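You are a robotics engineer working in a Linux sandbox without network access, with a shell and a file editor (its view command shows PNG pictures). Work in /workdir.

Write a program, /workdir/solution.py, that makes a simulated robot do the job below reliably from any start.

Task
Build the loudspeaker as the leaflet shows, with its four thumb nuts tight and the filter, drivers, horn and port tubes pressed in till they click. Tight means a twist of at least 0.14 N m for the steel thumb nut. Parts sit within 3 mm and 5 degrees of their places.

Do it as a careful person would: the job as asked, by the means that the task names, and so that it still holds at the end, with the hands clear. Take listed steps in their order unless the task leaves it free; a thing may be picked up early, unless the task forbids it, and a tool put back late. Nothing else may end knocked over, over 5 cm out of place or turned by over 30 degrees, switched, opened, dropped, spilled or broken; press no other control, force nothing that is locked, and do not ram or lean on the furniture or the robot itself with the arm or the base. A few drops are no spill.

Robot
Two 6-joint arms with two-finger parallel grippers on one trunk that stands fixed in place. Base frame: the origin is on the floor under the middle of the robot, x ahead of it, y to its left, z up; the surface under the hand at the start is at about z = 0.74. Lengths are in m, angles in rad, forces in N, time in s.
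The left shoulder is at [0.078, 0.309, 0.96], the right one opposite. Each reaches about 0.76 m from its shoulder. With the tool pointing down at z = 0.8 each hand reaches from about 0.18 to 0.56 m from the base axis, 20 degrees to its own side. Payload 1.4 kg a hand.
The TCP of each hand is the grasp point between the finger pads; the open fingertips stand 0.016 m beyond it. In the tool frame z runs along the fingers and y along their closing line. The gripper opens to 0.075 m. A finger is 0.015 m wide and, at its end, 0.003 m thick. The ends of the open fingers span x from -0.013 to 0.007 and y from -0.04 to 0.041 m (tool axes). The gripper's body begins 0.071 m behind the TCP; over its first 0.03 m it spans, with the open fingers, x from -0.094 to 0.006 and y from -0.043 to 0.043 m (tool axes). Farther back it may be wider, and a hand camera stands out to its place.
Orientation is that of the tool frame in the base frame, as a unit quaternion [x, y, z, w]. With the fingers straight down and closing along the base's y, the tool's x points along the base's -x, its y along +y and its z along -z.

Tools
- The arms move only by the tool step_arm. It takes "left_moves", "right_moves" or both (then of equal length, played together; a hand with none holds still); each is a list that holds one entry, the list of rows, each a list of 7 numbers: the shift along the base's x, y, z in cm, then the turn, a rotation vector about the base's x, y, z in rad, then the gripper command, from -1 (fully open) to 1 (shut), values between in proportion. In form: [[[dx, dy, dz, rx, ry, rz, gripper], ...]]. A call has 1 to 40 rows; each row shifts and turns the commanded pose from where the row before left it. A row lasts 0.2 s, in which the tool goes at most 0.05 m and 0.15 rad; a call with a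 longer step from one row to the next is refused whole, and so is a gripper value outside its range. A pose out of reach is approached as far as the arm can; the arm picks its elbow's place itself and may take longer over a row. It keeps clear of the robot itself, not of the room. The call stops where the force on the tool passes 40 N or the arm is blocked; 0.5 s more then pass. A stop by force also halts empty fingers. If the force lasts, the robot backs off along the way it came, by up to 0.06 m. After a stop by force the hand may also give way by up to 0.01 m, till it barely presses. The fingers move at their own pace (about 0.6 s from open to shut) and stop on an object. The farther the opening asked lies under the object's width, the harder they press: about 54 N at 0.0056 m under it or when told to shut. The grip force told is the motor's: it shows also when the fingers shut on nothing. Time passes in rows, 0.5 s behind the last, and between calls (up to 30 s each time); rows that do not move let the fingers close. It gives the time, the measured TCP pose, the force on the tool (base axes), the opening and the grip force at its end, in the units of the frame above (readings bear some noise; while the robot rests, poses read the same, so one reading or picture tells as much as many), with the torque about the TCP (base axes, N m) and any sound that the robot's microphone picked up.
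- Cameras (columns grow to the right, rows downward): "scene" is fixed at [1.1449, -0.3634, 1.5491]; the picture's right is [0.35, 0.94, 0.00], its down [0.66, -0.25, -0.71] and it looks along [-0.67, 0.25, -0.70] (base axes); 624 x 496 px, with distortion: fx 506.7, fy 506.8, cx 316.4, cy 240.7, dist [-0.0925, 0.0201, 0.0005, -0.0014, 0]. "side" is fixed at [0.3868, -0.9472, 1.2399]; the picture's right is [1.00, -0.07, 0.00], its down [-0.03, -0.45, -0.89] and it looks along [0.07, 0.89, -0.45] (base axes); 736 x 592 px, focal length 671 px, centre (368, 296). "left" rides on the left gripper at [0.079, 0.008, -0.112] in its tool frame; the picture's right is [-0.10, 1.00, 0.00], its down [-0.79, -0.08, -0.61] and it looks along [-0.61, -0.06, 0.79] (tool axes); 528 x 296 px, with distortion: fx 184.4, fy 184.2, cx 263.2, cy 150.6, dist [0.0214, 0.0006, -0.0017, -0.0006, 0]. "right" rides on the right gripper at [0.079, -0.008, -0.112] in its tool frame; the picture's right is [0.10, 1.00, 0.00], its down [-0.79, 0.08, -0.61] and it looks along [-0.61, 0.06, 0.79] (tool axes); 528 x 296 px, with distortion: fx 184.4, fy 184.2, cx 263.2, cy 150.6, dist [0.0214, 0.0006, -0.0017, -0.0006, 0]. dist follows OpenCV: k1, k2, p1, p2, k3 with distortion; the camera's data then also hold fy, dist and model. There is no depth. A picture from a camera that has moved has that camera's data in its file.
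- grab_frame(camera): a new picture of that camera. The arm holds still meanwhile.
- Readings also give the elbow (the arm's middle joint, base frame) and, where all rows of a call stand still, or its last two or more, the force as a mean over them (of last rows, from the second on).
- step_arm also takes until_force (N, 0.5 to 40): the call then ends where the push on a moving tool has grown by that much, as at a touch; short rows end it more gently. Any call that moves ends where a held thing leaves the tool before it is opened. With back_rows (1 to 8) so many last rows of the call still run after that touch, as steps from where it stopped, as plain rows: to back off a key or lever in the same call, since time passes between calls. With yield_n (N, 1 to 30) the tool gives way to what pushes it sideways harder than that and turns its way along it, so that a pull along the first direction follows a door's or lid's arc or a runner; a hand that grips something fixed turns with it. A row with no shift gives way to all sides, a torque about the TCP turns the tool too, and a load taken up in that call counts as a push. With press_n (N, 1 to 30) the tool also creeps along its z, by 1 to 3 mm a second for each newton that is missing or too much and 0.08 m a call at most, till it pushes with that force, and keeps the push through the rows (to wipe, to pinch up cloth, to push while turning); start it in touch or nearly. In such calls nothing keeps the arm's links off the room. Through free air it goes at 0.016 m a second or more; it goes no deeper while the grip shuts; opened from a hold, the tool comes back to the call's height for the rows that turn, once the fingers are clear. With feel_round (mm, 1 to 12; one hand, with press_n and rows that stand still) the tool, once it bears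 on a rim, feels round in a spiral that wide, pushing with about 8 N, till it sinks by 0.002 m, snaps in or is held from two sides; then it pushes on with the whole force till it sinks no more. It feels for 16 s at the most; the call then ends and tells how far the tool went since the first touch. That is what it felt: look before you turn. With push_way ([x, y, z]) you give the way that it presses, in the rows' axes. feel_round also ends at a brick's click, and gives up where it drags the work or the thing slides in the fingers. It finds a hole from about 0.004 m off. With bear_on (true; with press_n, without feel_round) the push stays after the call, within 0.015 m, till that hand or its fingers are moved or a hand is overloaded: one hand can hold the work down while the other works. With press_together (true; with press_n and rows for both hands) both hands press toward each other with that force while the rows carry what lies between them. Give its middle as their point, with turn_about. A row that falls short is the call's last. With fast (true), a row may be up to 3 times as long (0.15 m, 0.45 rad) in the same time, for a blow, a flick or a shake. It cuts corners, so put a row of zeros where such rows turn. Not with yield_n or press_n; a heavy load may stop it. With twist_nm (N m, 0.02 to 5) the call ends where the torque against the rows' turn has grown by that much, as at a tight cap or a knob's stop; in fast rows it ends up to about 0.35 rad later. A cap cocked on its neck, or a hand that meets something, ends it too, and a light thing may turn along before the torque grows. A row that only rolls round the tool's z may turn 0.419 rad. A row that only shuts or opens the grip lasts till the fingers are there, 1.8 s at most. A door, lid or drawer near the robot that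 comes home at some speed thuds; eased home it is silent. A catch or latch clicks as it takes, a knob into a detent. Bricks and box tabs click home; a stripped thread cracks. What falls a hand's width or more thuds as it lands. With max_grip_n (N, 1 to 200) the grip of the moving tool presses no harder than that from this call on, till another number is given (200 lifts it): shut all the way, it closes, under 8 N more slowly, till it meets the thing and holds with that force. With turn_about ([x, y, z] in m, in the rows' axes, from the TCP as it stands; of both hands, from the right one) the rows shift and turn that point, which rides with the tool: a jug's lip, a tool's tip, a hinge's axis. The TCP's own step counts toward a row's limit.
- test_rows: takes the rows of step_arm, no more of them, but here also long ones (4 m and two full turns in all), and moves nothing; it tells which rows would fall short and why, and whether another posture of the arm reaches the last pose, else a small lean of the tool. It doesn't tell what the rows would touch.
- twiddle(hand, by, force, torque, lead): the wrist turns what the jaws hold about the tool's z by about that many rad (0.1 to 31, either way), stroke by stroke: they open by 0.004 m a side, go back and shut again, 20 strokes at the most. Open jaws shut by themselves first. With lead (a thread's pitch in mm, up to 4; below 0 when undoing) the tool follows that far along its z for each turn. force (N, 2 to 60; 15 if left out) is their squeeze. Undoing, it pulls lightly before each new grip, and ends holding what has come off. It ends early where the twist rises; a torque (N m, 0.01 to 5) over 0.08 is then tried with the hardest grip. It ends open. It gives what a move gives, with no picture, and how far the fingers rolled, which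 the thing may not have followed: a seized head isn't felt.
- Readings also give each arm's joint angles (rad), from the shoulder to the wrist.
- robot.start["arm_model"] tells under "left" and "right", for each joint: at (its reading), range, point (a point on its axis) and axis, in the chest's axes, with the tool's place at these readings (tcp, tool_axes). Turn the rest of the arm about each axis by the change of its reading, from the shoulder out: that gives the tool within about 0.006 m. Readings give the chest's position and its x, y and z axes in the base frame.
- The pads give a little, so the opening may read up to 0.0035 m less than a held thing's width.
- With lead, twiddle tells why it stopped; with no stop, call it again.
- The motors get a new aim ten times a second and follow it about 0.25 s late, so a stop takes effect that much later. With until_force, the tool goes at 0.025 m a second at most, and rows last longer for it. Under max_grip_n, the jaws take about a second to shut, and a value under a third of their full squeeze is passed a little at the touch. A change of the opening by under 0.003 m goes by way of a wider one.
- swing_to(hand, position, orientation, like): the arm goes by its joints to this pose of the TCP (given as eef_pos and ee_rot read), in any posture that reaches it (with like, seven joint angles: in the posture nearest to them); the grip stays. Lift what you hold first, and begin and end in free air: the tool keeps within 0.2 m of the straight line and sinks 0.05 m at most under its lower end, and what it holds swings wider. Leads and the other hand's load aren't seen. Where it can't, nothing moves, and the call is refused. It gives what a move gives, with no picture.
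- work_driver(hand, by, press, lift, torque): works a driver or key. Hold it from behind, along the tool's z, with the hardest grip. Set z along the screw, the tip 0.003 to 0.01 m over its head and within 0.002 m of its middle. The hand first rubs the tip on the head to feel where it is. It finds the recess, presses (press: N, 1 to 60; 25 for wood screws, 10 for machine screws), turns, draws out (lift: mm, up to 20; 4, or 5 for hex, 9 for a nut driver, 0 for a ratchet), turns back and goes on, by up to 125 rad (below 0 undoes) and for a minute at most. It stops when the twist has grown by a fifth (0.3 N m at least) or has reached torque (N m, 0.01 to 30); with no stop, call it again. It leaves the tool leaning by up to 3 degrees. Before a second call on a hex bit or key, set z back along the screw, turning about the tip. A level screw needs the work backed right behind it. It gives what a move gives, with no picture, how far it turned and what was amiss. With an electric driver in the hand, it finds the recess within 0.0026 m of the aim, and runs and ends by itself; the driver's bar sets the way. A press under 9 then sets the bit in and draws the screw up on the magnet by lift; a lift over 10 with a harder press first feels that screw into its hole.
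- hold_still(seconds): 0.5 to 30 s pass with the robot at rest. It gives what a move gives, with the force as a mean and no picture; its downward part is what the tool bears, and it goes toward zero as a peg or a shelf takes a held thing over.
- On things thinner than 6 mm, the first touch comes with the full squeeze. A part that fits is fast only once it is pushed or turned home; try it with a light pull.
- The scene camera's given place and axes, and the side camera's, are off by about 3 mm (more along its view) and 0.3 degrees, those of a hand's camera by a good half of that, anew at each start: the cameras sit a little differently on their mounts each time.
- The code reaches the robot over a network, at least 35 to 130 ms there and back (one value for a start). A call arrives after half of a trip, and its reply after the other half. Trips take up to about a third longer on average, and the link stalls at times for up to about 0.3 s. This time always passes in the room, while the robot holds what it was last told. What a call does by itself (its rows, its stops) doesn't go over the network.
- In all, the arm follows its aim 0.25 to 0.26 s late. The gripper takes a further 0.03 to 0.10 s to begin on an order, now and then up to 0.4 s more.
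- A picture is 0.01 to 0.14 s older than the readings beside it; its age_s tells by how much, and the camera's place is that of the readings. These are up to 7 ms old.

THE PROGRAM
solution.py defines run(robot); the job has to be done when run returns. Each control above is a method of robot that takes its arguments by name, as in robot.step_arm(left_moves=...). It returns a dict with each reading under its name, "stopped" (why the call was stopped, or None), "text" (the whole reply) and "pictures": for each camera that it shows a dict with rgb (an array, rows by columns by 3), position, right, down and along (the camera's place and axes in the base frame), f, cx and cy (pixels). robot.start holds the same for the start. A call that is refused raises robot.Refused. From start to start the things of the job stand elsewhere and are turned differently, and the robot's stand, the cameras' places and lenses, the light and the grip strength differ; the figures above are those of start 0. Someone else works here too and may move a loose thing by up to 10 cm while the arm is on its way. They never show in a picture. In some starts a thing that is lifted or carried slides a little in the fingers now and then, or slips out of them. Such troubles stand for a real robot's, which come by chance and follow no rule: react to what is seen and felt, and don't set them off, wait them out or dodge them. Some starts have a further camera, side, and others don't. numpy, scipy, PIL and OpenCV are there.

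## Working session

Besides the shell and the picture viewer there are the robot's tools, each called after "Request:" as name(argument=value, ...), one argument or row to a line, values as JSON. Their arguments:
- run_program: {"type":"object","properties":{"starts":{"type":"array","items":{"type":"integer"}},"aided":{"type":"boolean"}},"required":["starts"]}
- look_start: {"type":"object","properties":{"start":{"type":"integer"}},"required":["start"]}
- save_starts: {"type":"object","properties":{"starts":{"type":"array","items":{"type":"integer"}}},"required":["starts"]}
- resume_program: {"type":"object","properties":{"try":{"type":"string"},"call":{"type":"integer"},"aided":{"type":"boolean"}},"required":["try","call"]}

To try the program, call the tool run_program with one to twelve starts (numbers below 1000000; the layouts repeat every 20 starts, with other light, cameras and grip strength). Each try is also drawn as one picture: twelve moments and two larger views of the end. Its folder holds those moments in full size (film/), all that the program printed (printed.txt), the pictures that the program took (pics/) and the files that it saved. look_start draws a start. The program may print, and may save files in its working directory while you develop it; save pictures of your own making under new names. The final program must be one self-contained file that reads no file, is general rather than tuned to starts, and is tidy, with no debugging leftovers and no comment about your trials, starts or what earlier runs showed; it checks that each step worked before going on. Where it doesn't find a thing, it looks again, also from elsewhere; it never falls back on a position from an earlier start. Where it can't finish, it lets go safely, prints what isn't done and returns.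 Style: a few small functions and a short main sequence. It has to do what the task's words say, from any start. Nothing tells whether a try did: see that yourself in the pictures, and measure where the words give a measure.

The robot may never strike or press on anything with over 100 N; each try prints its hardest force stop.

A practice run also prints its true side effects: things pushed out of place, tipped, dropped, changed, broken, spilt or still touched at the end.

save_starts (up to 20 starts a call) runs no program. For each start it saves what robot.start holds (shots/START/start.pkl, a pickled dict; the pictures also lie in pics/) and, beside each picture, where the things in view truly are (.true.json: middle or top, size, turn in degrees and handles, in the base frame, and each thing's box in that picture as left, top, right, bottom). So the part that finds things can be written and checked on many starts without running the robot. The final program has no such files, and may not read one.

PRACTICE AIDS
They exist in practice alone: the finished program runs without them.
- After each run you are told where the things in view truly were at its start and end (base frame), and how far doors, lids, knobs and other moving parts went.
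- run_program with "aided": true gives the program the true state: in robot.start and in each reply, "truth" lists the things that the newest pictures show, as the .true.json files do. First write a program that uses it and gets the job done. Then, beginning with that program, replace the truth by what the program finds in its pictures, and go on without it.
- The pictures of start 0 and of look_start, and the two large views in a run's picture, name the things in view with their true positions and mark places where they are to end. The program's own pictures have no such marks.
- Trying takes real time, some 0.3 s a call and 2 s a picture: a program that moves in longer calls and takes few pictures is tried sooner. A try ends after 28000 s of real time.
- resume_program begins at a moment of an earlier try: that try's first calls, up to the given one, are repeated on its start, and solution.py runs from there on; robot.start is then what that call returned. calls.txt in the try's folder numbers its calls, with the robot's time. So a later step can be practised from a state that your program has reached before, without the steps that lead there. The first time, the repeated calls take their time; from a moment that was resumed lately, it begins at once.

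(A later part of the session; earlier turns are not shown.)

```bash
cd /workdir; cat src/h_steps.py
```

```text
# ---------------------------------------------------------------- handling the parts

PITCH, THREAD = 0.001, 0.0055   # of the studs, and how high a nut sits on one before it is turned
TIGHT = 0.22                    # N m, with a margin over what the nuts need


def offset(arm, seat):
    """Where the foot of the held part is in the frame of its seat."""
    return (inverse(seat) @ arm.pose @ arm.hold)[:3, 3]


def grasp(bench, part, plan):
    """Comes down over the part by sight and closes the fingers on it."""
    arm, kind = plan.arm, KINDS[part.name]
    bench.use(arm)
    part.pose = part.pose @ plan.facing
    arm.opening = (kind.width + 2 * plan.spare) * MM
    arm.travel(raised(part.pose @ plan.take, 0.035))
    bench.belief.loosen(part, STANDING)
    bench.sight(arm, part)
    arm.settle(raised(part.pose @ plan.take, 0.035), 0.007, 1)
    arm.move(part.pose @ plan.take)
    bench.sight(arm, part)
    arm.settle(part.pose @ plan.take)
    slip = twist_to(inverse(plan.take), inverse(arm.pose) @ part.pose) * (1, 0, 1, 0, 1, 0)
    arm.grip(0, 10 if part.name == 'brace' else 200)
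    arm.held, arm.clicked = part, False
    arm.hold = arm.grasped = nudged(inverse(plan.grip), slip)
    bench.forget(part)
    arm.check_grip()


def line_up(bench, arm, seat, heights, landmark=None):
    """Brings the held part over the seat, which is asked anew after each look, and down to these heights."""
    for height in heights:
        tool = raised(seat(), height) @ inverse(arm.hold)
        arm.travel(tool) if height == heights[0] else arm.move(tool)
        view = bench.sight(arm, landmark) if landmark else bench.look(arm)
        if (arm.pose @ arm.hold)[2, 3] > TABLE + 0.05:
            bench.look_at_held(arm, view)
    arm.settle(raised(seat(), heights[-1]) @ inverse(arm.hold), (0.0012, 0.0012, 0.004))


def circle(arm, seat, radius, heights, forces, count=8):
    """Leads the held part once round its seat while it pushes down."""
    angles = np.arange(1, count + 1) * 2 * np.pi / count
    poses = [seat @ flat(radius * np.cos(a), radius * np.sin(a), z, radius * np.sin(2 * a + radius / MM)) @ inverse(arm.hold)
             for a, z in zip(angles, np.linspace(*heights, count))]
    arm.push(poses, np.linspace(*forces, count), arm.hold[:3, 3])
    arm.check_grip()


def feed(arm, seat, low):
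    """Lowers the held part to this height over its seat. Where it is caught, it circles ever wider."""
    radius, height = 0, offset(arm, seat)[2]
    while height > low and not arm.clicked:
        if radius > 0.014:
            return False
        if radius:
            circle(arm, seat, radius, (height, height), (1.5, 1.5), int(6 + 1.5 * radius / MM))
        else:
            circle(arm, seat, 0.0005, (height - 0.002, max(height - 0.007, low - 0.002)), (0.5, 0.5), 4)
        before, height = height, offset(arm, seat)[2]
        radius = 0 if before - height > 0.002 else max(radius * 1.35, 0.002)
    return True


def let_go(bench, arm):
    """Opens the fingers a little and draws the hand up; the part is where it was held."""
    part, arm.held = arm.held, None
    part.pose = arm.pose @ arm.hold
    arm.grip(max(arm.width + 0.004, (KINDS[part.name].width + 2 * KINDS[part.name].play) * MM))
    bench.put(part, LOOSE)
    arm.lift(max(0.84 - apply(arm.pose, TIP)[2], 0.035))


def set_down(bench, arm, spot):
    """Stands the held part on a flat place."""
    part = arm.held
    line_up(bench, arm, lambda: spot, (0.025,))
    arm.move(raised(spot, -0.001) @ inverse(arm.hold), 0.006, free=False)
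    let_go(bench, arm)
    part.pose = flat(*part.pose[:2, 3], spot[2, 3], yaw_of(part.pose))
    bench.put(part, STANDING)
    bench.look(arm, focus=part)


def square_up(bench, arm):
    """Stands the held brace on a flat place, so that it sits square and deep in the fingers."""
    brace = arm.held
    brace.pose = bench.resting_places(brace)[-1] @ flat(0, 0, 0, -np.pi / 2)
    arm.grip(0)
    arm.travel(raised(brace.pose, 0.02) @ inverse(arm.hold))
    bench.look(arm)
    arm.grip(0, 12)
    arm.move(raised(brace.pose, 0.009) @ inverse(arm.hold), 0.004)
    for _ in range(3):
        height = offset(arm, brace.pose)[2]
        circle(arm, brace.pose, 0.001, (height - 0.001, height - 0.004), (1, 1.5), 5)
    standing = flat(*(arm.pose @ arm.hold)[:2, 3], brace.pose[2, 3], yaw_of(arm.pose @ arm.hold))
    arm.grip(0.009)
    arm.move(raised(standing, -0.003) @ inverse(arm.hold), 0.003)
    arm.grip(0)
    slip = twist_to(arm.hold, inverse(arm.pose) @ standing) * (1, 0, 1, 0, 1, 0)
    arm.hold = arm.grasped = nudged(arm.hold, slip)
    arm.check_grip()


def lay_in(bench, arm, seat):
    """Lays the held part down. As long as it lands too far off, it is lifted and aimed anew."""
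    aim, on_cabinet = np.eye(4), inverse(bench.cabinet.pose) @ seat
    for count in range(6):
        if count:
            arm.move(raised(seat @ aim, 0.006) @ inverse(arm.hold), free=False)
        arm.move(raised(seat @ aim, -0.001) @ inverse(arm.hold), 0.004, free=False)
        if count == 0:
            bench.look(arm)
            seat = bench.cabinet.pose @ on_cabinet
        miss = offset(arm, seat)[:2]
        if size(miss) < 0.001 + 0.0002 * count:
            return True
        aim = flat(*-0.6 * miss, 0) @ aim
    return False


def lay_on(bench, arm, seat):
    return feed(arm, seat, 0.003)


def slide_in(bench, arm, seat):
    """Feeds the held brace down its slots; a light grip lets them straighten it."""
    if not feed(arm, seat, 0.045):
        return False
    arm.grip(0, 6)
    if feed(arm, seat, 0.002):
        return True
    arm.grip(0)
    return False


def snap_in(bench, arm, seat):
    """Presses the held part in till it clicks. Each new try is set on a little to one side."""
    part, drift = arm.held, np.zeros(2)
    for count in range(9 if feed(arm, seat, 0.0055) else 0):
        aside = 0.0007 * count ** 0.5 * np.array([np.cos(2.4 * count), np.sin(2.4 * count)])
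        spot = seat @ flat(*aside - drift, 0)
        if count:
            circle(arm, spot, 0, (0.009, 0.009), (-1, -1), 3)
            part.fast = offset(arm, seat)[2] < 0.0015
            if part.fast:
                break
            arm.move(raised(spot, 0.007) @ inverse(arm.hold), free=False)
        for forces in ((1, 4), (4, 8), (8, 12)):
            if not arm.clicked:
                circle(arm, spot, 0.0007, (0, 0), forces, 4)
        part.fast = arm.clicked
        circle(arm, spot, 0, (0, 0), (2, 0), 2)
        if part.fast:
            break
        drift += 0.4 * (offset(arm, seat)[:2] - aside).clip(-0.003, 0.003)
    return part.fast


def centred(arm, stud):
    """The stud's place, corrected by the fingers that are closed on its nut."""
    across = arm.pose[:3, 1] * (1, 1, 0)
    return frame(across * 0.7 * (across @ (apply(arm.pose, TIP) - stud[:3, 3]))) @ stud if arm.holds else stud


def screw_down(bench, arm, seat):
    """Turns the held nut down its stud, stroke by stroke, till two strokes in a row meet a tight nut's twist."""
    nut, kind, stud = arm.held, KINDS['nut'], seat.copy()
    stud[:3, :3] = bench.cabinet.pose[:3, :3]
    if not feed(arm, seat, THREAD + 0.001):
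        return False
    lean, (first, *_, last) = plan_strokes(bench, arm, nut, stud)
    angles, grip, stops = np.linspace(first, last, int((first - last) / 0.13) + 2), grip_on(kind, 0, lean, kind.shifts[0]), 0

    def stroke():
        return [stud @ flat(0, 0, max(THREAD - 4 * nut.turns * PITCH, 0.001), angle) @ grip for angle in angles]

    for _ in range(int(10 * 2 * np.pi / (first - last))):
        stop = arm.push(stroke() + stroke()[-1:], 1 if nut.turns < 1.5 else 0, TIP, twist_nm=TIGHT)
        reached = np.argmin([size(twist_to(arm.pose, pose)[3:]) for pose in stroke()])
        nut.turns += (first - angles[reached]) / (2 * np.pi)
        stops = stops + 1 if stop and 'reach' not in stop and nut.turns > 3.5 else 0
        nut.fast = stops == 2
        if nut.fast:
            return True
        stud, arm.held = centred(arm, stud), None
        arm.grip(0.037)
        arm.follow(stroke()[reached::-1])
        arm.settle(stroke()[0], 0.0025, 1)
        arm.grip(0)
        arm.held, arm.hold = nut, inverse(arm.pose) @ stud @ flat(0, 0, max(THREAD - nut.turns * PITCH, 0), first)
        arm.check_grip()
        stud = centred(arm, stud)
    raise Trouble('the nut does not get tight')


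SEATING = {'filter': snap_in, 'brace': slide_in, 'pad': lay_in, 'baffle': lay_on, 'nut': screw_down,
           'driver': snap_in, 'horn': snap_in, 'port': snap_in}


def set_in(bench, plan, seat):
    """Sets the held part into its seat in the cabinet, lets go, and looks how it sits."""
    arm, cabinet, part, spin = plan.arm, bench.cabinet, plan.arm.held, plan.spin
    kind = KINDS[part.name]
    if part.name == 'nut':
        spin = flat(0, 0, 0, plan_strokes(bench, arm, part, cabinet.pose @ seat)[1][0])
    for _ in range(3):
        if not on_stud(bench, part, seat):
            line_up(bench, arm, lambda: cabinet.pose @ seat @ spin, (kind.hover * MM - spin[2, 3], (kind.entry + 4) * MM), cabinet)
        if SEATING[part.name](bench, arm, cabinet.pose @ seat @ spin):
            break
    else:
        arm.lift(kind.hover * MM)
        raise Trouble(f'the {part.name} does not go in')
    let_go(bench, arm)
    if part.name == 'brace':   # its height shows only from the side
        arm.move(frame((0, 0.06 * arm.outward, 0.02)) @ arm.pose)
    bench.belief.loosen(cabinet, spread(1, 0.1, 0.02, 0.3))
    part.pose = flat(*part.pose[:2, 3], (cabinet.pose @ seat)[2, 3], yaw_of(part.pose))
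    bench.put(part, spread(3, 0.3, 0.1, 3) if part.name == 'pad' else spread(1, 3, 1, 1))
    bench.look(arm) if part.fast else bench.sight(arm, part)


def on_stud(bench, part, seat):
    return part.name == 'nut' and size((bench.cabinet.pose @ seat - part.pose)[:2, 3]) < 0.004


def move_part(bench, part, seat):
    """Takes the part to its seat, or to a place from where it can be taken there."""
    plan, spot = plan_route(bench, part, bench.cabinet.pose @ seat)
    grasp(bench, part, plan)
    if not on_stud(bench, part, seat):
        part.turns = 0
        plan.arm.lift(0.045 if part.name == 'brace' else 0.025, 0.005)
    if part.name == 'brace':
        square_up(bench, plan.arm)
    set_in(bench, plan, seat) if spot is None else set_down(bench, plan.arm, spot @ plan.spin)


def free_hands(bench, seat):
    """Leaves a held part in its seat if it has got there, or else puts it back, and lifts the open hands."""
    for arm in bench.arms:
        if arm.held:
            arm.held.fast |= arm.clicked
            away = offset(arm, bench.cabinet.pose @ seat)
            if arm.holds and (size(away[:2]) > 0.01 or away[2] > KINDS[arm.held.name].entry * MM):
                set_down(bench, arm, arm.held.pose)
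            else:
                let_go(bench, arm)
        if arm.pose[2, 3] < CLEAR:
            arm.lift(CLEAR - arm.pose[2, 3])


def sits(bench, part, seat, attempt):
    """Whether the part is in its place: fast, or, if it only lies there, seen to be near enough."""
    if SEATING[part.name] in (snap_in, screw_down):
        return part.fast
    error, folds = inverse(bench.cabinet.pose @ seat) @ part.pose, KINDS[part.name].folds
    return size(error[:3, 3]) < min(0.002 + 0.0002 * attempt if part.name == 'pad' else 1, 0.003) and np.cos(folds * yaw_of(error)) > np.cos(folds * 4 * DEG)


def fit_part(bench, name, seat):
    """Fits the handiest part of this kind; after a mishap it finds the part again and begins anew."""
    goal = bench.cabinet.pose @ seat
    part = min(bench.named(name), key=lambda thing: size(thing.pose[:2, 3] - (0.3, goal[1, 3])), default=Thing(name, goal))
    for attempt in range(8):
        for thing in (bench.cabinet, part):
            if thing not in bench.things:
                find_again(bench, thing, seat)
        try:
            if not sits(bench, part, seat, attempt):
                move_part(bench, part, seat)
        except Trouble as trouble:
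            print(f'Trying again: {trouble}.')
            free_hands(bench, seat)
            bench.forget(part)
        if part.fast or part in bench.things and sits(bench, part, seat, attempt):
            bench.forget(part)
            bench.cabinet.shape.fitted.append((part.shape, inverse(bench.cabinet.pose) @ part.pose if name == 'pad' else seat))
            return
    raise Trouble(f'the {name} does not get into its place')
```

```bash
cd /workdir; cat src/a_geometry.py src/d_arm.py
```

```text
"""Builds the loudspeaker of the leaflet.

The hand cameras match the edges of known shapes. Each picture refines both the places of the parts
and a model of the arm's own errors. Parts are set in by sight and touch, and each step is checked.
"""
from collections import namedtuple
from copy import copy
from dataclasses import dataclass
from functools import cached_property
from itertools import islice

import cv2
import numpy as np
from scipy.linalg import block_diag
from scipy.spatial.transform import Rotation

MM, DEG = 0.001, np.pi / 180
CORNERS = [(1, 1), (-1, 1), (-1, -1), (1, -1)]


class Trouble(Exception):
    """A step did not work."""


# ---------------------------------------------------------------- poses (4 x 4) and twists (shift, turn)

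def turn(vector):
    return cv2.Rodrigues(np.array(vector, float))[0]


def frame(position=(0, 0, 0), rotation=np.eye(3)):
    pose = np.eye(4)
    pose[:3, :3], pose[:3, 3] = rotation, position
    return pose


def flat(x, y, z, yaw=0.0):
    return frame((x, y, z), turn((0, 0, yaw)))


def inverse(pose):
    return frame(-pose[:3, :3].T @ pose[:3, 3], pose[:3, :3].T)


def apply(pose, points):
    return np.asarray(points) @ pose[:3, :3].T + pose[:3, 3]


def nudged(pose, twist):
    return frame(pose[:3, 3] + twist[:3], turn(twist[3:]) @ pose[:3, :3])


def raised(pose, height):
    return frame((0, 0, height)) @ pose


def twist_to(pose, goal):
    return np.r_[goal[:3, 3] - pose[:3, 3], Rotation.from_matrix(goal[:3, :3] @ pose[:3, :3].T).as_rotvec()]


def yaw_of(pose):
    return np.arctan2(pose[1, 0], pose[0, 0])


def size(vector):
    return float(np.linalg.norm(vector))


def least_squares(matrix, vector):
    return np.linalg.solve(matrix.T @ matrix + 1e-6 * np.eye(6), matrix.T @ vector)


def spread(across, up, tilt, yaw):
    """Standard deviations of a twist, from mm and degrees."""
    return np.array([across * MM, across * MM, up * MM, tilt * DEG, tilt * DEG, yaw * DEG])
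# ---------------------------------------------------------------- the arms

JOINTS = [0, 1, 3, 4, 5, 6]
LASH = np.array([1.5, 0.7, 0, 0.5, 1.5, 0.5]) * 0.001   # how far each link trails its motor
PLAY = np.array([3, 6.5, 2, 3.5, 4, 4]) * 0.001 + LASH  # how far it trails the command
WANDER = np.array([2, 2, 2, 3, 3, 3]) * 0.001         # backlash that changes from posture to posture
STIFFNESS = np.array([80, 80, 80, 10, 10, 10.0])      # N m per rad
ZERO, DRIFT, SAG, MOUNT, FOOT = slice(0, 6), slice(6, 12), slice(12, 16), slice(16, 22), slice(22, 28)
OPEN, CLEAR = 0.075, 0.86                            # the widest opening; the height above all that stands about
DOWN = np.diag([-1.0, 1, -1])
WRIST, LONGEST = (-0.044, 0, -0.24), 0.55            # the wrist in the tool's frame, and how far it can get from the foot
BENT, CRUISE = 0.62, 0.75                            # the least bend of the elbow at work and on the way
TIP = np.array([0.0045, 0, 0.0155])                  # between the lowest corners of the pads


def grip_pose(tip, yaw, lean, roll=0.0):
    """The tool's pose with its tip there, leaning toward the direction yaw and rolled to the right of it."""
    rotation = turn((0, 0, yaw)) @ turn((-roll, 0, 0)) @ turn((0, -lean, 0)) @ DOWN
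    return frame(np.array(tip) - rotation @ TIP, rotation)


class Arm:
    """One arm, moved by true poses: its readings are corrected by the errors that its camera has shown."""

    def __init__(self, robot, side, belief):
        self.robot, self.side, self.belief, self.outward = robot, side, belief, 1 if side == 'left' else -1
        model, chest = robot.start['arm_model'][side], np.array(robot.start['chest position'])
        self.at, self.limits = np.array(model['at'])[JOINTS], np.array(model['range'])[JOINTS]
        self.pivots, axes = np.array(model['point'])[JOINTS] + chest, np.array(model['axis'])[JOINTS]
        self.axes = axes / np.linalg.norm(axes, axis=1, keepdims=True)
        self.rest = frame(chest + model['tcp'], Rotation.from_matrix(np.array(model['tool_axes']).T).as_matrix())
        self.errors = np.zeros(28)
        self.errors[SAG] = 0.03, 0.01, 0.043, 0.082
        belief.reset(self, np.r_[0.02, 0.02, 0.02, 0.03, 0.04, 0.05, WANDER, [0.015] * 4, spread(2, 2, 0.25, 0.25), spread(5, 3, 0.8, 0.1)])
        self.joints, self.slack, self.strain, self.opening, self.held = self.at, np.zeros(6), np.zeros(6), OPEN, None
        self.hold, self.grasped, self.usual_match, self.clicked = np.eye(4), np.eye(4), 0.72, False
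        self.read(robot.start)
        self.aim = self.joints
        self.mount = inverse(self.chain(self.joints)[0]) @ View(robot.start['pictures'][side]).pose

    def shift(self, step):
        self.errors += step

    def chain(self, joints):
        """The tool's pose and the joints' pivots and axes."""
        pose, pivots, axes = np.eye(4), [], []
        for pivot, axis, angle in zip(self.pivots, self.axes, joints - self.at):
            pivots.append(apply(pose, pivot))
            axes.append(pose[:3, :3] @ axis)
            rotation = turn(axis * angle)
            pose = pose @ frame(pivot - rotation @ pivot, rotation)
        return pose @ self.rest, np.array(pivots), np.array(axes)

    def jacobian(self, joints, point=(0, 0, 0)):
        pose, pivots, axes = self.chain(joints)
        return pose, np.vstack([np.cross(axes, apply(pose, point) - pivots).T, axes.T])

    def leverage(self, joints):
        """The lever that the hand's weight has on the joints that sag."""
        return -self.jacobian(joints, (-0.04, 0, -0.13))[1][2, 1:5]

    def bend(self, joints):
        return self.errors[ZERO] + self.errors[DRIFT] + np.r_[0, self.errors[SAG] * self.leverage(joints), 0]

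    @property
    def foot(self):
        return nudged(frame(self.pivots[0]), self.errors[FOOT]) @ frame(-self.pivots[0])

    def pose_at(self, joints):
        return self.foot @ self.chain(joints + self.bend(joints))[0]

    @property
    def pose(self):
        return self.pose_at(self.joints)

    @property
    def camera(self):
        """The camera's pose in the tool's frame."""
        return nudged(self.mount, self.errors[MOUNT])

    def approach(self, pose, seed=None, elbow=BENT):
        """The joint readings for a true pose, drawn in till the elbow stays bent; and how far it was drawn in."""
        goal = inverse(self.foot) @ pose
        joints = np.array([self.bearing(pose[:3, 3]), 0.8, 1, 1, 1.57, 0]) if seed is None else seed + self.bend(seed)
        for _ in range(20):
            now, jacobian = self.jacobian(joints)
            error, short = twist_to(now, goal), 0
            step = least_squares(jacobian, error)
            if joints[2] + step[2] < elbow:
                error -= jacobian[:, 2] * (elbow - joints[2])
                jacobian[:, 2] = np.cos(joints[0]), np.sin(joints[0]), 0, 0, 0, 0
                step = least_squares(jacobian, error)
                short, step[2] = step[2], elbow - joints[2]
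            joints = joints + step * 0.4 / max(np.abs(step).max(), 0.4)
            if np.abs(step).max() < 0.002:
                return joints - self.bend(joints), short
        return joints - self.bend(joints), np.inf

    def solve(self, pose, seed=None):
        """The joint readings at which the tool truly has this pose, or None."""
        if size(apply(pose, WRIST) - self.pivots[0] - (0, 0, 0.04)) > LONGEST:
            return None
        joints, short = self.approach(pose, seed)
        return joints if not short and self.margin(joints) > 0 else None

    def margin(self, joints):
        """How far the joints are from their stops, and the elbow from being too straight."""
        elbow = joints[2] + self.bend(joints)[2]
        return min((joints - self.limits[:, 0]).min() - 0.03, (self.limits[:, 1] - joints).min() - 0.03, (elbow - BENT + 0.01) / 5)

    def ease(self, poses):
        """The least margin over some poses; below zero if one is out of reach."""
        least, joints = np.inf, None
        for pose in poses:
            joints = self.solve(pose, joints)
            if joints is None:
                return -1
            least = min(least, self.margin(joints))
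        return least

    def bearing(self, point):
        way = np.asarray(point)[:2] - self.pivots[0, :2]
        return np.arctan2(way[1], way[0])

    def read(self, reply):
        def reading(name):
            return np.array(reply[f'{self.side}_{name}'])

        joints = reading('joint angles')[JOINTS]
        pose, jacobian = self.jacobian(joints)
        told = frame(reading('eef_pos'), Rotation.from_quat(reading('ee_rot')).as_matrix())
        weight = np.repeat([1 / 0.0004 ** 2, 1 / 0.0013 ** 2], 3)
        joints = joints + np.linalg.solve(jacobian.T * weight @ jacobian + np.eye(6) / 0.0008 ** 2, jacobian.T * weight @ twist_to(pose, told))
        joints = joints - LASH * self.slack / PLAY
        keep = np.exp(-size(joints - self.joints) / 0.5 - 0.03)
        self.errors[DRIFT] *= keep
        self.belief.fade(self.belief.slots[self][DRIFT], keep, WANDER * np.sqrt(1 - keep ** 2))
        self.joints, self.width, self.force, self.moment = joints, float(reading('gripper_width')), reading('contact_force'), reading('moment')

    def strain_for(self, joints, point, force, torque=(0, 0, 0)):
        """How far beyond its joints the arm is to be commanded to push so at a point of the tool's frame."""
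        return self.jacobian(joints + self.bend(joints), point)[1].T @ np.r_[force, torque] / STIFFNESS

    def rows(self, path, strains):
        """Rows for step_arm that lead through these joint angles, allowing for the joints' friction."""
        rows, told = [], self.aim + self.slack + self.strain
        pose = self.chain(told)[0]
        for joints, strain in zip(path, np.broadcast_to(strains, (len(path), 6))):
            self.slack = (self.slack + 4 * (joints + strain - self.aim - self.strain)).clip(-PLAY, PLAY)
            self.aim, self.strain, goal = joints, strain, joints + self.slack + strain
            twist = twist_to(pose, self.chain(goal)[0])
            count = int(max(size(twist[:3]) / 0.046, size(twist[3:]) / 0.14, abs(goal[2] - told[2]) / 0.11)) + 1
            for told in np.linspace(told, goal, count + 1)[1:]:
                twist, pose = twist_to(pose, self.chain(told)[0]), self.chain(told)[0]
                parts = int(max(size(twist[:3]) / 0.0499, size(twist[3:]) / 0.1499)) + 1
                rows += [[*(twist[:3] * 100 / parts), *(twist[3:] / parts), 1 - 2 * self.opening / OPEN]] * parts
        return [[float(value) for value in row] for row in rows]

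    def play(self, path, strains=0, free=True, **options):
        """Runs through joint angles, and tells why it was stopped. In free air, what it falls short by is made up for."""
        rows = self.rows(path, strains)
        for start in range(0, len(rows), 40):
            reply = self.robot.step_arm(**{f'{self.side}_moves': [rows[start:start + 40]]}, **options)
            self.read(reply)
            self.clicked |= any(sound in str(reply.get('heard')) for sound in ('snap', 'click'))
            if reply['stopped'] or 'out of reach' in reply['text']:
                self.aim, self.slack, self.strain = self.joints, np.zeros(6), np.zeros(6)
                return reply['stopped'] or 'out of reach'
        if free:
            miss = size(twist_to(self.pose, self.pose_at(self.aim))[:3])
            self.aim = self.aim + 0.7 * (self.joints - self.aim) * 0.012 / max(miss, 0.012)

    def path(self, poses, elbows=BENT):
        path = [self.aim]
        for pose, elbow in zip(poses, np.broadcast_to(elbows, len(poses))):
            path.append(self.approach(pose, path[-1], elbow)[0].clip(*self.limits.T))
        return path[1:]

    def follow(self, poses, elbows=BENT, **options):
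        """Leads the tool through poses in free air, and lets it come to rest."""
        path = self.path(poses, elbows)
        for _ in range(2):
            stop = self.play(path + path[-1:], **options)
            self.check_grip()
            if not stop:
                return
            path = path[np.argmin([size(joints - self.joints) for joints in path]):]
        raise Trouble(f'the {self.side} arm could not go on: {stop}')

    def move(self, goal, step=0.012, **options):
        """Goes straight to a pose."""
        begin = self.pose_at(self.aim)
        twist = twist_to(begin, self.within_reach(goal))
        count = int(max(size(twist[:3]), size(twist[3:]) / 5) / step) + 1
        self.follow([nudged(begin, twist * i / count) for i in range(1, count + 1)], **options)

    def within_reach(self, pose, elbow=BENT):
        return self.pose_at(self.approach(pose, None, elbow)[0])

    def stance(self, pose):
        """A pose as bearing, distance, height, and the hand's yaw off that bearing, roll and lean."""
        yaw, roll, lean = Rotation.from_matrix(pose[:3, :3] @ DOWN).as_euler('ZXY')
        tip = apply(pose, TIP)
        bearing = self.bearing(tip)
        return np.array([bearing, size(tip[:2] - self.pivots[0, :2]), tip[2], (yaw - bearing + np.pi) % (2 * np.pi) - np.pi, -roll, -lean])

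    def travel(self, goal):
        """Goes up till the hand and its load clear everything, round the arm's foot, and down to a pose."""
        begin = self.pose_at(self.aim)
        height = CLEAR + max(goal[2, 3] - (goal @ self.hold)[2, 3] if self.held else 0, 0.016)

        def upward(pose):
            rises = np.r_[np.arange(0, height - pose[2, 3] - 0.004, 0.016), max(height - pose[2, 3], 0)]
            return [(raised(pose, up), min(BENT + 4 * up, CRUISE)) for up in rises]

        up, down, across = upward(begin), upward(goal)[::-1], []
        first, last = (self.stance(self.within_reach(pose, CRUISE)) for pose, _ in (up[-1], down[0]))
        count = int(np.abs((last - first) / (0.07, 0.04, 0.04, 0.12, 0.1, 0.1)).max()) + 2
        for bearing, radius, level, yaw, roll, lean in np.linspace(first, last, count)[1:-1]:
            tip = self.pivots[0] * (1, 1, 0) + (radius * np.cos(bearing), radius * np.sin(bearing), level)
            across.append((grip_pose(tip, bearing + yaw, lean, roll), CRUISE))
        self.follow(*zip(*up[1:], *across, *down))

    def settle(self, goal, tolerance=0.0015, tries=2):
        for _ in range(tries):
            if size(twist_to(self.pose, self.within_reach(goal))[:3] / tolerance) > 1:
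                self.move(goal)

    def lift(self, height, step=0.012):
        pose = self.pose_at(self.aim)
        self.follow([raised(pose, up) for up in [*np.arange(step, height, step), height]])

    def push(self, poses, forces, point, **options):
        """Leads the tool through poses while a point of its frame pushes down with these forces."""
        path = self.path(poses, BENT - 0.03)
        strains = [self.strain_for(joints, point, (0, 0, -force)) for joints, force in zip(path, np.broadcast_to(forces, len(poses)))]
        return self.play(path, strains, free=False, **options)

    def grip(self, opening, squeeze=200):
        self.opening = opening
        for _ in range(3):
            if not self.play([self.aim], free=False, max_grip_n=squeeze) and self.width > opening - 0.003:
                return

    @property
    def holds(self):
        """Whether the opening fits the part that the hand has taken. A brace that is still askew seems thicker."""
        return bool(self.held) and -3 < self.width / MM - KINDS[self.held.name].width < (7 if self.held.name == 'brace' else 3)

    def check_grip(self):
        if self.held and not self.holds:
            raise Trouble(f'the {self.held.name} is not in the fingers')

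    def finger_outlines(self):
        return [np.array([(x, -self.outward * k * (y + self.width / 2 / MM), z) for x, y, z in points]) for k, points in FINGERS.items()]

    def snap(self):
        """A picture from the hand's camera, with the hand itself masked."""
        view = View(self.robot.grab_frame(camera=self.side)['pictures'][self.side])
        view.pose = self.pose @ self.camera
        for outline in self.finger_outlines():
            inner = outline[0] * (0, 1, 0)
            view.cover(view.project(np.vstack([outline, inner + (7, 0, -70), inner + (-70, 0, -60)]) * MM, self.camera))
            view.cover(view.project(np.vstack([outline[2:], inner + (7, 0, -70), outline[1] * (0, 1, 1) + (7, 0, 0)]) * MM, self.camera))
        view.clear[203:, 100:430] = 0
        return view

    def camera_link(self):
        """How the camera's twist follows from the arm's errors."""
        pose, jacobian = self.jacobian(self.joints + self.bend(self.joints), self.camera[:3, 3])
        foot = np.eye(6)
        foot[:3, 3:] = np.cross(np.eye(3), apply(pose, self.camera[:3, 3]) - self.pivots[0]).T
        return np.c_[jacobian, jacobian, jacobian[:, 1:5] * self.leverage(self.joints), np.kron(np.eye(2), pose[:3, :3]), foot]

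    def find_fingers(self, view):
        """Learns from the fingers' edges how the camera sits on the hand."""
        shape, kept = Shape(2), (view.pose, view.clear)
        for outline in self.finger_outlines():
            shape.path(list(outline))
        view.pose, view.clear = self.camera, np.ones_like(view.clear)
        link = self.belief.link(self, np.eye(28)[MOUNT], [None])
        doubt = link @ self.belief.cov @ link.T + np.diag(np.r_[spread(0.1, 0.1, 0.01, 0.01), spread(0.6, 0.6, 0.15, 0.15)] ** 2)
        marks = fit(view, [Thing('fingers', np.eye(4), shape)], doubt, (7, 4, 2.5))
        if marks.match()[0] > 0.5:
            self.belief.learn(self.belief.cov, link, doubt, marks)
        view.pose, view.clear = self.pose @ self.camera, kept[1]
```

```bash
cd /workdir; cat src/e_bench.py src/f_plan.py src/i_main.py
```

```text
# ---------------------------------------------------------------- what lies on the bench

TABLE, TRAY, BATTENS = 0.74, 0.008, 0.024           # the table's height; that of a tray and of the baffle's rest over it
WORKTOP = flat(0.525, -0.06, TABLE), (0.275, 0.56)  # the middle of the table within reach, and half its size
TRAY_HALF = 0.145, 0.092
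ROUGH, STANDING, LOOSE = spread(5, 0.2, 0.05, 0.6), spread(2, 0.2, 0.05, 2), spread(2, 1.5, 1.5, 2)
Sight = namedtuple('Sight', 'share count marks camera unsure cov link doubt')


class Bench:
    """The two arms and the things that stand about."""

    def __init__(self, robot):
        self.robot, self.belief, self.things = robot, Belief(), []
        self.arms = self.left, self.right = [Arm(robot, side, self.belief) for side in ('left', 'right')]
        self.cabinet, self.stand = Thing('cabinet', WORKTOP[0], cabinet_shape()), None

    def put(self, thing, deviations):
        if thing not in self.things:
            self.things.append(thing)
        self.belief.reset(thing, deviations)

    def forget(self, thing):
        self.things = [other for other in self.things if other is not thing]

    def named(self, name):
        return [thing for thing in self.things if thing.name == name]

    def nearest_arm(self, pose):
        return min(self.arms, key=lambda arm: size(pose[:2, 3] - arm.pivots[0, :2]))

    def park(self, arm):
        if size(arm.pose[:2, 3] - (0.3, 0.42 * arm.outward)) > 0.05:
            arm.travel(grip_pose((0.3, 0.42 * arm.outward, 0.92), 0.46 * arm.outward, 0))

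    def use(self, arm):
        """Gets the other arm out of this one's way."""
        self.park(self.right if arm is self.left else self.left)

    def room(self, pose, opening, without=None):
        """How much room the hand has to spare at a pose."""
        balls = hand_balls(opening)
        points = apply(pose, balls[:, :3])
        gaps = [t.shape.distance(t.pose, points) for t in self.things if t is not without and size(t.pose[:3, 3] - pose[:3, 3]) < 0.4]
        return (np.min(gaps + [points[:, 2] - TABLE], axis=0) - balls[:, 3]).min()

    def middle_ground(self):
        """What is uppermost between the arms: the baffle while it lies on its tray, then that tray."""
        return next((raised(baffle.pose, 0.009) for baffle in self.named('baffle')), self.stand)

    def grounds(self):
        """The flat places that a part may stand on, each with half its size."""
        closed = any(shape is SHAPES['baffle'] for shape, _ in self.cabinet.shape.fitted)
        return [WORKTOP, (self.middle_ground(), (0.07, 0.2)), (raised(self.cabinet.pose, 0.087 if closed else 0.012), (0.065, 0.2)),
                *[(raised(thing.pose, TRAY), TRAY_HALF) for thing in self.things if 'tray' in thing.name]]

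    def level_at(self, pose):
        return max([TABLE] + [ground[2, 3] for ground, half in self.grounds() if (abs(inverse(ground) @ pose)[:2, 3] < half).all()])

    def resting_places(self, part):
        """Free places that both arms reach."""
        places = [self.middle_ground() @ flat(0, y, 0) for y in (0.08, 0.02, 0.13, -0.04)]
        return [p for p in places if all(size(t.pose[:2, 3] - p[:2, 3]) > 0.07 for t in self.things if t.name in KINDS and t.name != 'baffle' and t is not part)]

    def blockers(self, arm, but=()):
        """What may hide things from the arm's camera."""
        return [t for t in self.things if t not in but] + ([Thing(arm.held.name, arm.pose @ arm.hold)] if arm.held else [])

    def compare(self, arm, view, things, backlash=0):
        """Fits the camera and the things to a picture. If they match poorly, the joints are allowed more backlash."""
        cov, drift = self.belief.cov.copy(), self.belief.slots[arm][DRIFT]
        cov[drift, drift] += (backlash * WANDER) ** 2
        link, prior = self.belief.link(arm, arm.camera_link(), things), [arm.pose @ arm.camera] + [t.pose for t in things]
        noise = np.r_[spread(0.3, 0.3, 0.06, 0.06), np.tile(spread(0.25, 0.25, 0.08, 0.08), len(things))]
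        doubt = link @ cov @ link.T + np.diag(noise ** 2)
        unsure, view.pose = np.sqrt(np.diag(doubt)[3:6].max()), prior[0]
        others, copies = self.blockers(arm, things), [copy(t) for t in things]
        if unsure > 0.01:
            view.pose = best_aim(view, things, min(3 * unsure, 0.13), apply(arm.pose, (0, 0, -0.2)))
            fit(view, copies, doubt, (7, 4), others, prior)
            view.pose = best_stand(view, copies)
        marks = fit(view, copies, doubt, (7, 4, 2.5) if unsure > 0.007 else (5, 2.5), others, prior)
        sight = Sight(*marks.match(), marks, view.pose, unsure, cov, link, doubt)
        if not backlash and sight.share < 0.82 * arm.usual_match and sight.count > 150:
            wider = self.compare(arm, view, things, 3)
            sight = wider if wider.share > sight.share + 0.08 else sight
        view.pose = sight.camera
        return sight

    def follow_stray(self, arm, view, thing):
        """Seeks a thing close by where it is believed to be; tells whether it is better seen elsewhere."""
        others = self.blockers(arm, [thing])
        here, there = copy(thing), Thing(thing.name, best_place(view, thing, others), thing.shape)
        old, new = (likeness([view], t, others) for t in (here, there))
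        if new < max(old + 0.03, 0.7 * arm.usual_match) or size(there.pose[:3, 3] - here.pose[:3, 3]) < 0.0015:
            return False
        thing.pose = there.pose
        self.put(thing, STANDING)
        return True

    def look(self, arm, view=None, focus=None):
        """Takes a picture and corrects the arm's errors and the things' poses by it."""
        view = view or arm.snap()
        seen = np.bincount(Marks(view, self.things).owner, minlength=len(self.things))
        things = [thing for thing, count in zip(self.things, seen) if count > 3]
        if not things:
            return view
        sight = self.compare(arm, view, things)
        doubtful = [t for i, t in enumerate(things) if t.name != 'cabinet' and sight.marks.match(i)[1] > 12
                    and (t is focus or sight.marks.match(i)[0] < 0.6 * arm.usual_match)]
        if sight.unsure < 0.01 and any([self.follow_stray(arm, view, thing) for thing in doubtful]):
            sight = self.compare(arm, view, things)
        view.match, view.marks = {t: sight.marks.match(i) for i, t in enumerate(things)}, sight.marks
        view.good = sight.share > (0.72 if sight.unsure < 0.02 else 0.85) * arm.usual_match
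        if view.good:
            self.belief.learn(sight.cov, sight.link, sight.doubt, sight.marks)
        if view.good and sight.count > 400:
            arm.usual_match += (0.5 if sight.share > arm.usual_match else 0.05) * (sight.share - arm.usual_match)
        view.pose = arm.pose @ arm.camera
        return view

    def sight(self, arm, thing):
        """Looks at a thing, more than once if need be. Unless hidden, it and the cabinet have to be where they were."""
        for _ in range(3):
            view = self.look(arm, focus=thing)
            shown = [t for t, (_, count) in view.match.items() if (count > 60 if t is self.cabinet else t is thing)]
            amiss = [t for t in shown if view.match[t][0] < 0.6 * arm.usual_match]
            if not amiss and (view.good or not shown):
                return view
            self.belief.loosen(thing, STANDING)
            arm.lift(0.006)
        lost = (amiss or shown)[0]
        self.forget(lost)
        raise Trouble(f'the {lost.name} is not where it was')

    def look_at_held(self, arm, view):
        """Finds how the part sits in the fingers. Between the pads it can only slide and swivel."""
        view_pose, view.pose = view.pose, arm.camera
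        others = [Thing(t.name, inverse(arm.pose) @ t.pose, t.shape) for t in self.things]
        swivel = np.r_[np.cross((0, 1, 0), arm.hold[:3, 3] - TIP), 0, 1, 0]
        sag = np.r_[arm.pose[2, :3], 0, 0, 0]
        best = None
        for slide, turned in ((1.2, 1.2), (5, 7)):
            ways = np.vstack([np.diag(spread(0.5, 0.5, 0.5, 0.5)), sag * slide * MM, swivel * turned * DEG, np.eye(6)[0] * slide * MM / 3])
            part = Thing(arm.held.name, arm.hold)
            marks = fit(view, [part], block_diag(np.eye(6) * 1e-10, ways.T @ ways), (slide + 4, 4, 2.5), others, [arm.camera, arm.grasped])
            if best is None or marks.match()[0] > best[0].match()[0] + 0.08:
                best = marks, part.pose, slide
        marks, pose, slide = best
        view.pose, view.held_marks = view_pose, marks
        if marks.match()[0] > 0.65 * arm.usual_match and marks.match()[1] > 10:
            arm.hold = pose
            if slide > 2:
                arm.grasped = pose
        return marks.match()[0]
# ---------------------------------------------------------------- choosing how to hold a part

@dataclass
class Kind:
    """How a kind of part is gripped and set in; lengths in mm."""
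    width: float          # between the pads
    level: float          # of the fingertips above its foot
    folds: int            # how many turns about the upright look alike
    hover: float          # how high over its seat it is lined up
    entry: float          # how high over its seat it first meets something
    spare: float = 7      # between each pad and the part when the hand comes down
    yaws: tuple = (0,)    # the ways that the hand may lean
    across: float = 0     # where the pads' middle lies along the part's x
    shifts: tuple = (3,)  # how far the fingertips may stand back from its middle
    rolls: tuple = (0,)   # how far the hand may be rolled while it takes the part
    landings: tuple = ((0, 0),)   # where reach is short: how far it may be tilted, and how high it may be let go
    play: float = 3       # between each pad and the part when it is let go


KINDS = {'filter': Kind(35.5, 11, 2, 75, 5, 8),
         'brace': Kind(5.5, 54, 2, 74, 66, 11, (90,), rolls=(0, 5, 10, 14, 17, 20, 23, 26)),
         'pad': Kind(50.3, 10, 2, 75, 0, yaws=(90,), shifts=(3, 12, 20, 27), play=1.75,
                     landings=((0, 0), (2, 0), (4, 0), (0, 3), (2, 3), (2, 6), (4, 9), (6, 12), (8, 15))),
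         'baffle': Kind(60.5, -4, 1, 30, 17, 6.5, (90, -90), -34.7),
         'nut': Kind(21, 3.5, 24, 16, 8),
         'driver': Kind(53.5, 38.5, 24, 44, 36),
         'horn': Kind(49.5, 38.5, 4, 44, 36),
         'port': Kind(31.5, 38, 24, 44, 36)}
LEANS = (12, 18, 6, 23, 0, 27, 31, 34, 37, 40, 43)


def grip_on(kind, yaw, lean, shift, roll=0.0):
    """The tool's pose in the part's frame."""
    tip = flat(kind.across * MM, 0, kind.level * MM, yaw * DEG)
    return tip @ grip_pose((-shift * MM, 0, 0), 0, lean * DEG, roll * DEG)


def fitness(bench, arm, pose, opening, rise, without):
    """From 1 down to 0 or less: how well the arm can come straight down to a pose."""
    ease = arm.ease([pose, raised(pose, rise)]) / 0.05
    return ease if ease <= 0 else min(ease, bench.room(pose, opening, without) / 0.002, 1)


def best_stance(bench, arm, part, place, grip, rolls, spare, rise):
    """The best of the ways to hold a part at that place with that grip: its worth, the part's turn and the hand's roll."""
    kind, best, ways = KINDS[part.name], (0, None, 0), []
    for angle in np.arange(kind.folds) * 2 * np.pi / kind.folds:
        askew = yaw_of(place) + angle + grip[0] * DEG - arm.bearing(place[:3, 3])
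        if np.cos(askew) > -0.5:
            ways += [(0.9 + 0.1 * np.cos(askew) - 0.02 * roll, flat(0, 0, 0, angle), roll * np.sign(np.sin(askew))) for roll in rolls]
    for worth, spin, roll in sorted(ways, key=lambda way: -way[0]):
        if worth > best[0]:
            worth *= fitness(bench, arm, place @ spin @ grip_on(kind, *grip, roll), (kind.width + 2 * spare) * MM, rise, part)
            best = max(best, (worth, spin, roll), key=lambda way: way[0])
    return best


@dataclass
class Plan:
    """How one arm takes a part and sets it down."""
    worth: float
    arm: Arm = None
    facing: np.ndarray = None   # the turn that brings the part's frame round to the hand
    take: np.ndarray = None     # the tool's pose in that frame as the part is taken
    grip: np.ndarray = None     # and while it is carried
    spin: np.ndarray = None     # that frame in the frame of the goal
    spare: float = 0            # between each pad and the part when the hand comes down, in mm


def plan_move(bench, arms, part, source, goal, rise=0.01, landings=Kind.landings, leans=LEANS):
    """How one of these arms can best take the part at the source and set it down at the goal."""
    kind, best = KINDS[part.name], Plan(0.02)
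    spare = kind.play + 1 if size((source - goal)[:2, 3]) < 0.03 and part.name == 'pad' else kind.spare
    grips = [(1 - 0.015 * i - 0.004 * shift - 0.02 * tilt - 0.03 * drop, (yaw, lean, shift), tilt, drop, arm)
             for i, lean in enumerate(LEANS) if lean in leans for yaw in kind.yaws for shift in kind.shifts
             for tilt, drop in landings for arm in arms]
    for worth, grip, tilt, drop, arm in sorted(grips, key=lambda g: -g[0]):
        if worth <= best.worth:
            break
        landing = frame((0, 0, (drop + 0.45 * kind.width * tilt * DEG) * MM), turn((0, -tilt * DEG, 0)))
        there, spin, _ = best_stance(bench, arm, part, goal @ landing, grip, (0,), kind.play, rise - drop * MM)
        if worth * there > best.worth:
            here, facing, roll = best_stance(bench, arm, part, source, grip, kind.rolls, spare, 0.01)
            if worth * there * here > best.worth:
                best = Plan(worth * there * here, arm, facing, grip_on(kind, *grip, roll), grip_on(kind, *grip), landing @ spin, spare)
    return best


def plan_route(bench, part, goal):
    """The next move toward the goal, and the place where the part is to be gripped anew, if it has to."""
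    kind, arms, leans = KINDS[part.name], bench.arms, LEANS
    if part.name == 'nut':
        arms = [bench.nearest_arm(goal)]
        leans = plan_strokes(bench, arms[0], part, goal)[:1]

    def last_move(source):
        return plan_move(bench, arms, part, source, goal, min(kind.hover, kind.entry + 12) * MM, kind.landings, leans)

    plan = last_move(part.pose)
    best = plan.worth, plan, None
    for spot in bench.resting_places(part)[:2]:
        if best[0] < 0.5 and part.name not in ('baffle', 'brace') and size(spot[:2, 3] - part.pose[:2, 3]) > 0.02:
            plan = plan_move(bench, bench.arms, part, part.pose, spot)
            best = max(best, (0.8 * min(plan.worth, last_move(spot).worth), plan, spot), key=lambda way: way[0])
    if best[1].arm is None:
        raise Trouble(f'neither arm can bring the {part.name} to its place')
    return best[1:]


def plan_strokes(bench, arm, nut, seat):
    """The lean, and the angles through which the hand can best turn a nut clockwise on its stud."""
    kind, ways = KINDS['nut'], []
    angles = arm.bearing(seat[:3, 3]) - yaw_of(seat) + np.arange(90, -91, -10) * DEG
    for lean in LEANS[:9]:
        grip, run = grip_on(kind, 0, lean, kind.shifts[0]), []
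        for angle in angles:
            good = fitness(bench, arm, seat @ flat(0, 0, 0, angle) @ grip, (kind.width + 12) * MM, 0.008, nut) > 0.7
            run = run + [angle] if good else []
            if len(run) > 3:
                ways.append((len(run) - 0.2 * abs(lean - 12), lean, run))
    if not ways:
        raise Trouble('there is no room to turn the nut')
    return max(ways, key=lambda way: way[0])[1:]
# ---------------------------------------------------------------- the job

# The leaflet's steps: each part with its seat in the cabinet's frame.
LEAFLET = [('filter', flat(0, 0, 0.012)),
           *[('brace', flat(0, y, 0.012, np.pi / 2)) for y in (0.032, -0.032)],
           *[('pad', flat(0, y, 0.012)) for y in (0.106, -0.106)],
           ('baffle', flat(0, 0, 0.078)),
           *[('nut', flat(x, y, 0.087)) for x, y in ((-0.046, -0.181), (0.046, 0.181), (-0.046, 0.181), (0.046, -0.181))],
           *[('driver', flat(0.016, y, 0.051)) for y in (-0.125, -0.063, 0.063, 0.125)],
           ('horn', flat(0.016, 0, 0.051)),
           *[('port', flat(-0.036, y, 0.051)) for y in (-0.094, 0.094)]]


def withdraw(bench):
    """Takes both hands clear of the work."""
    for arm in bench.arms:
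        try:
            if arm.held:
                let_go(bench, arm)
            bench.park(arm)
        except (Trouble, bench.robot.Refused) as trouble:
            print(f'The {arm.side} hand is not parked: {trouble}.')


def run(robot):
    bench, steps = Bench(robot), list(LEAFLET)
    try:
        survey(bench)
        while steps:
            fit_part(bench, *steps[0])
            steps.pop(0)
        print('The loudspeaker is built.')
    except (Trouble, robot.Refused) as trouble:
        print(f"Stopped: {trouble}. Not fitted: {', '.join(name for name, _ in steps)}.")
    withdraw(bench)
```

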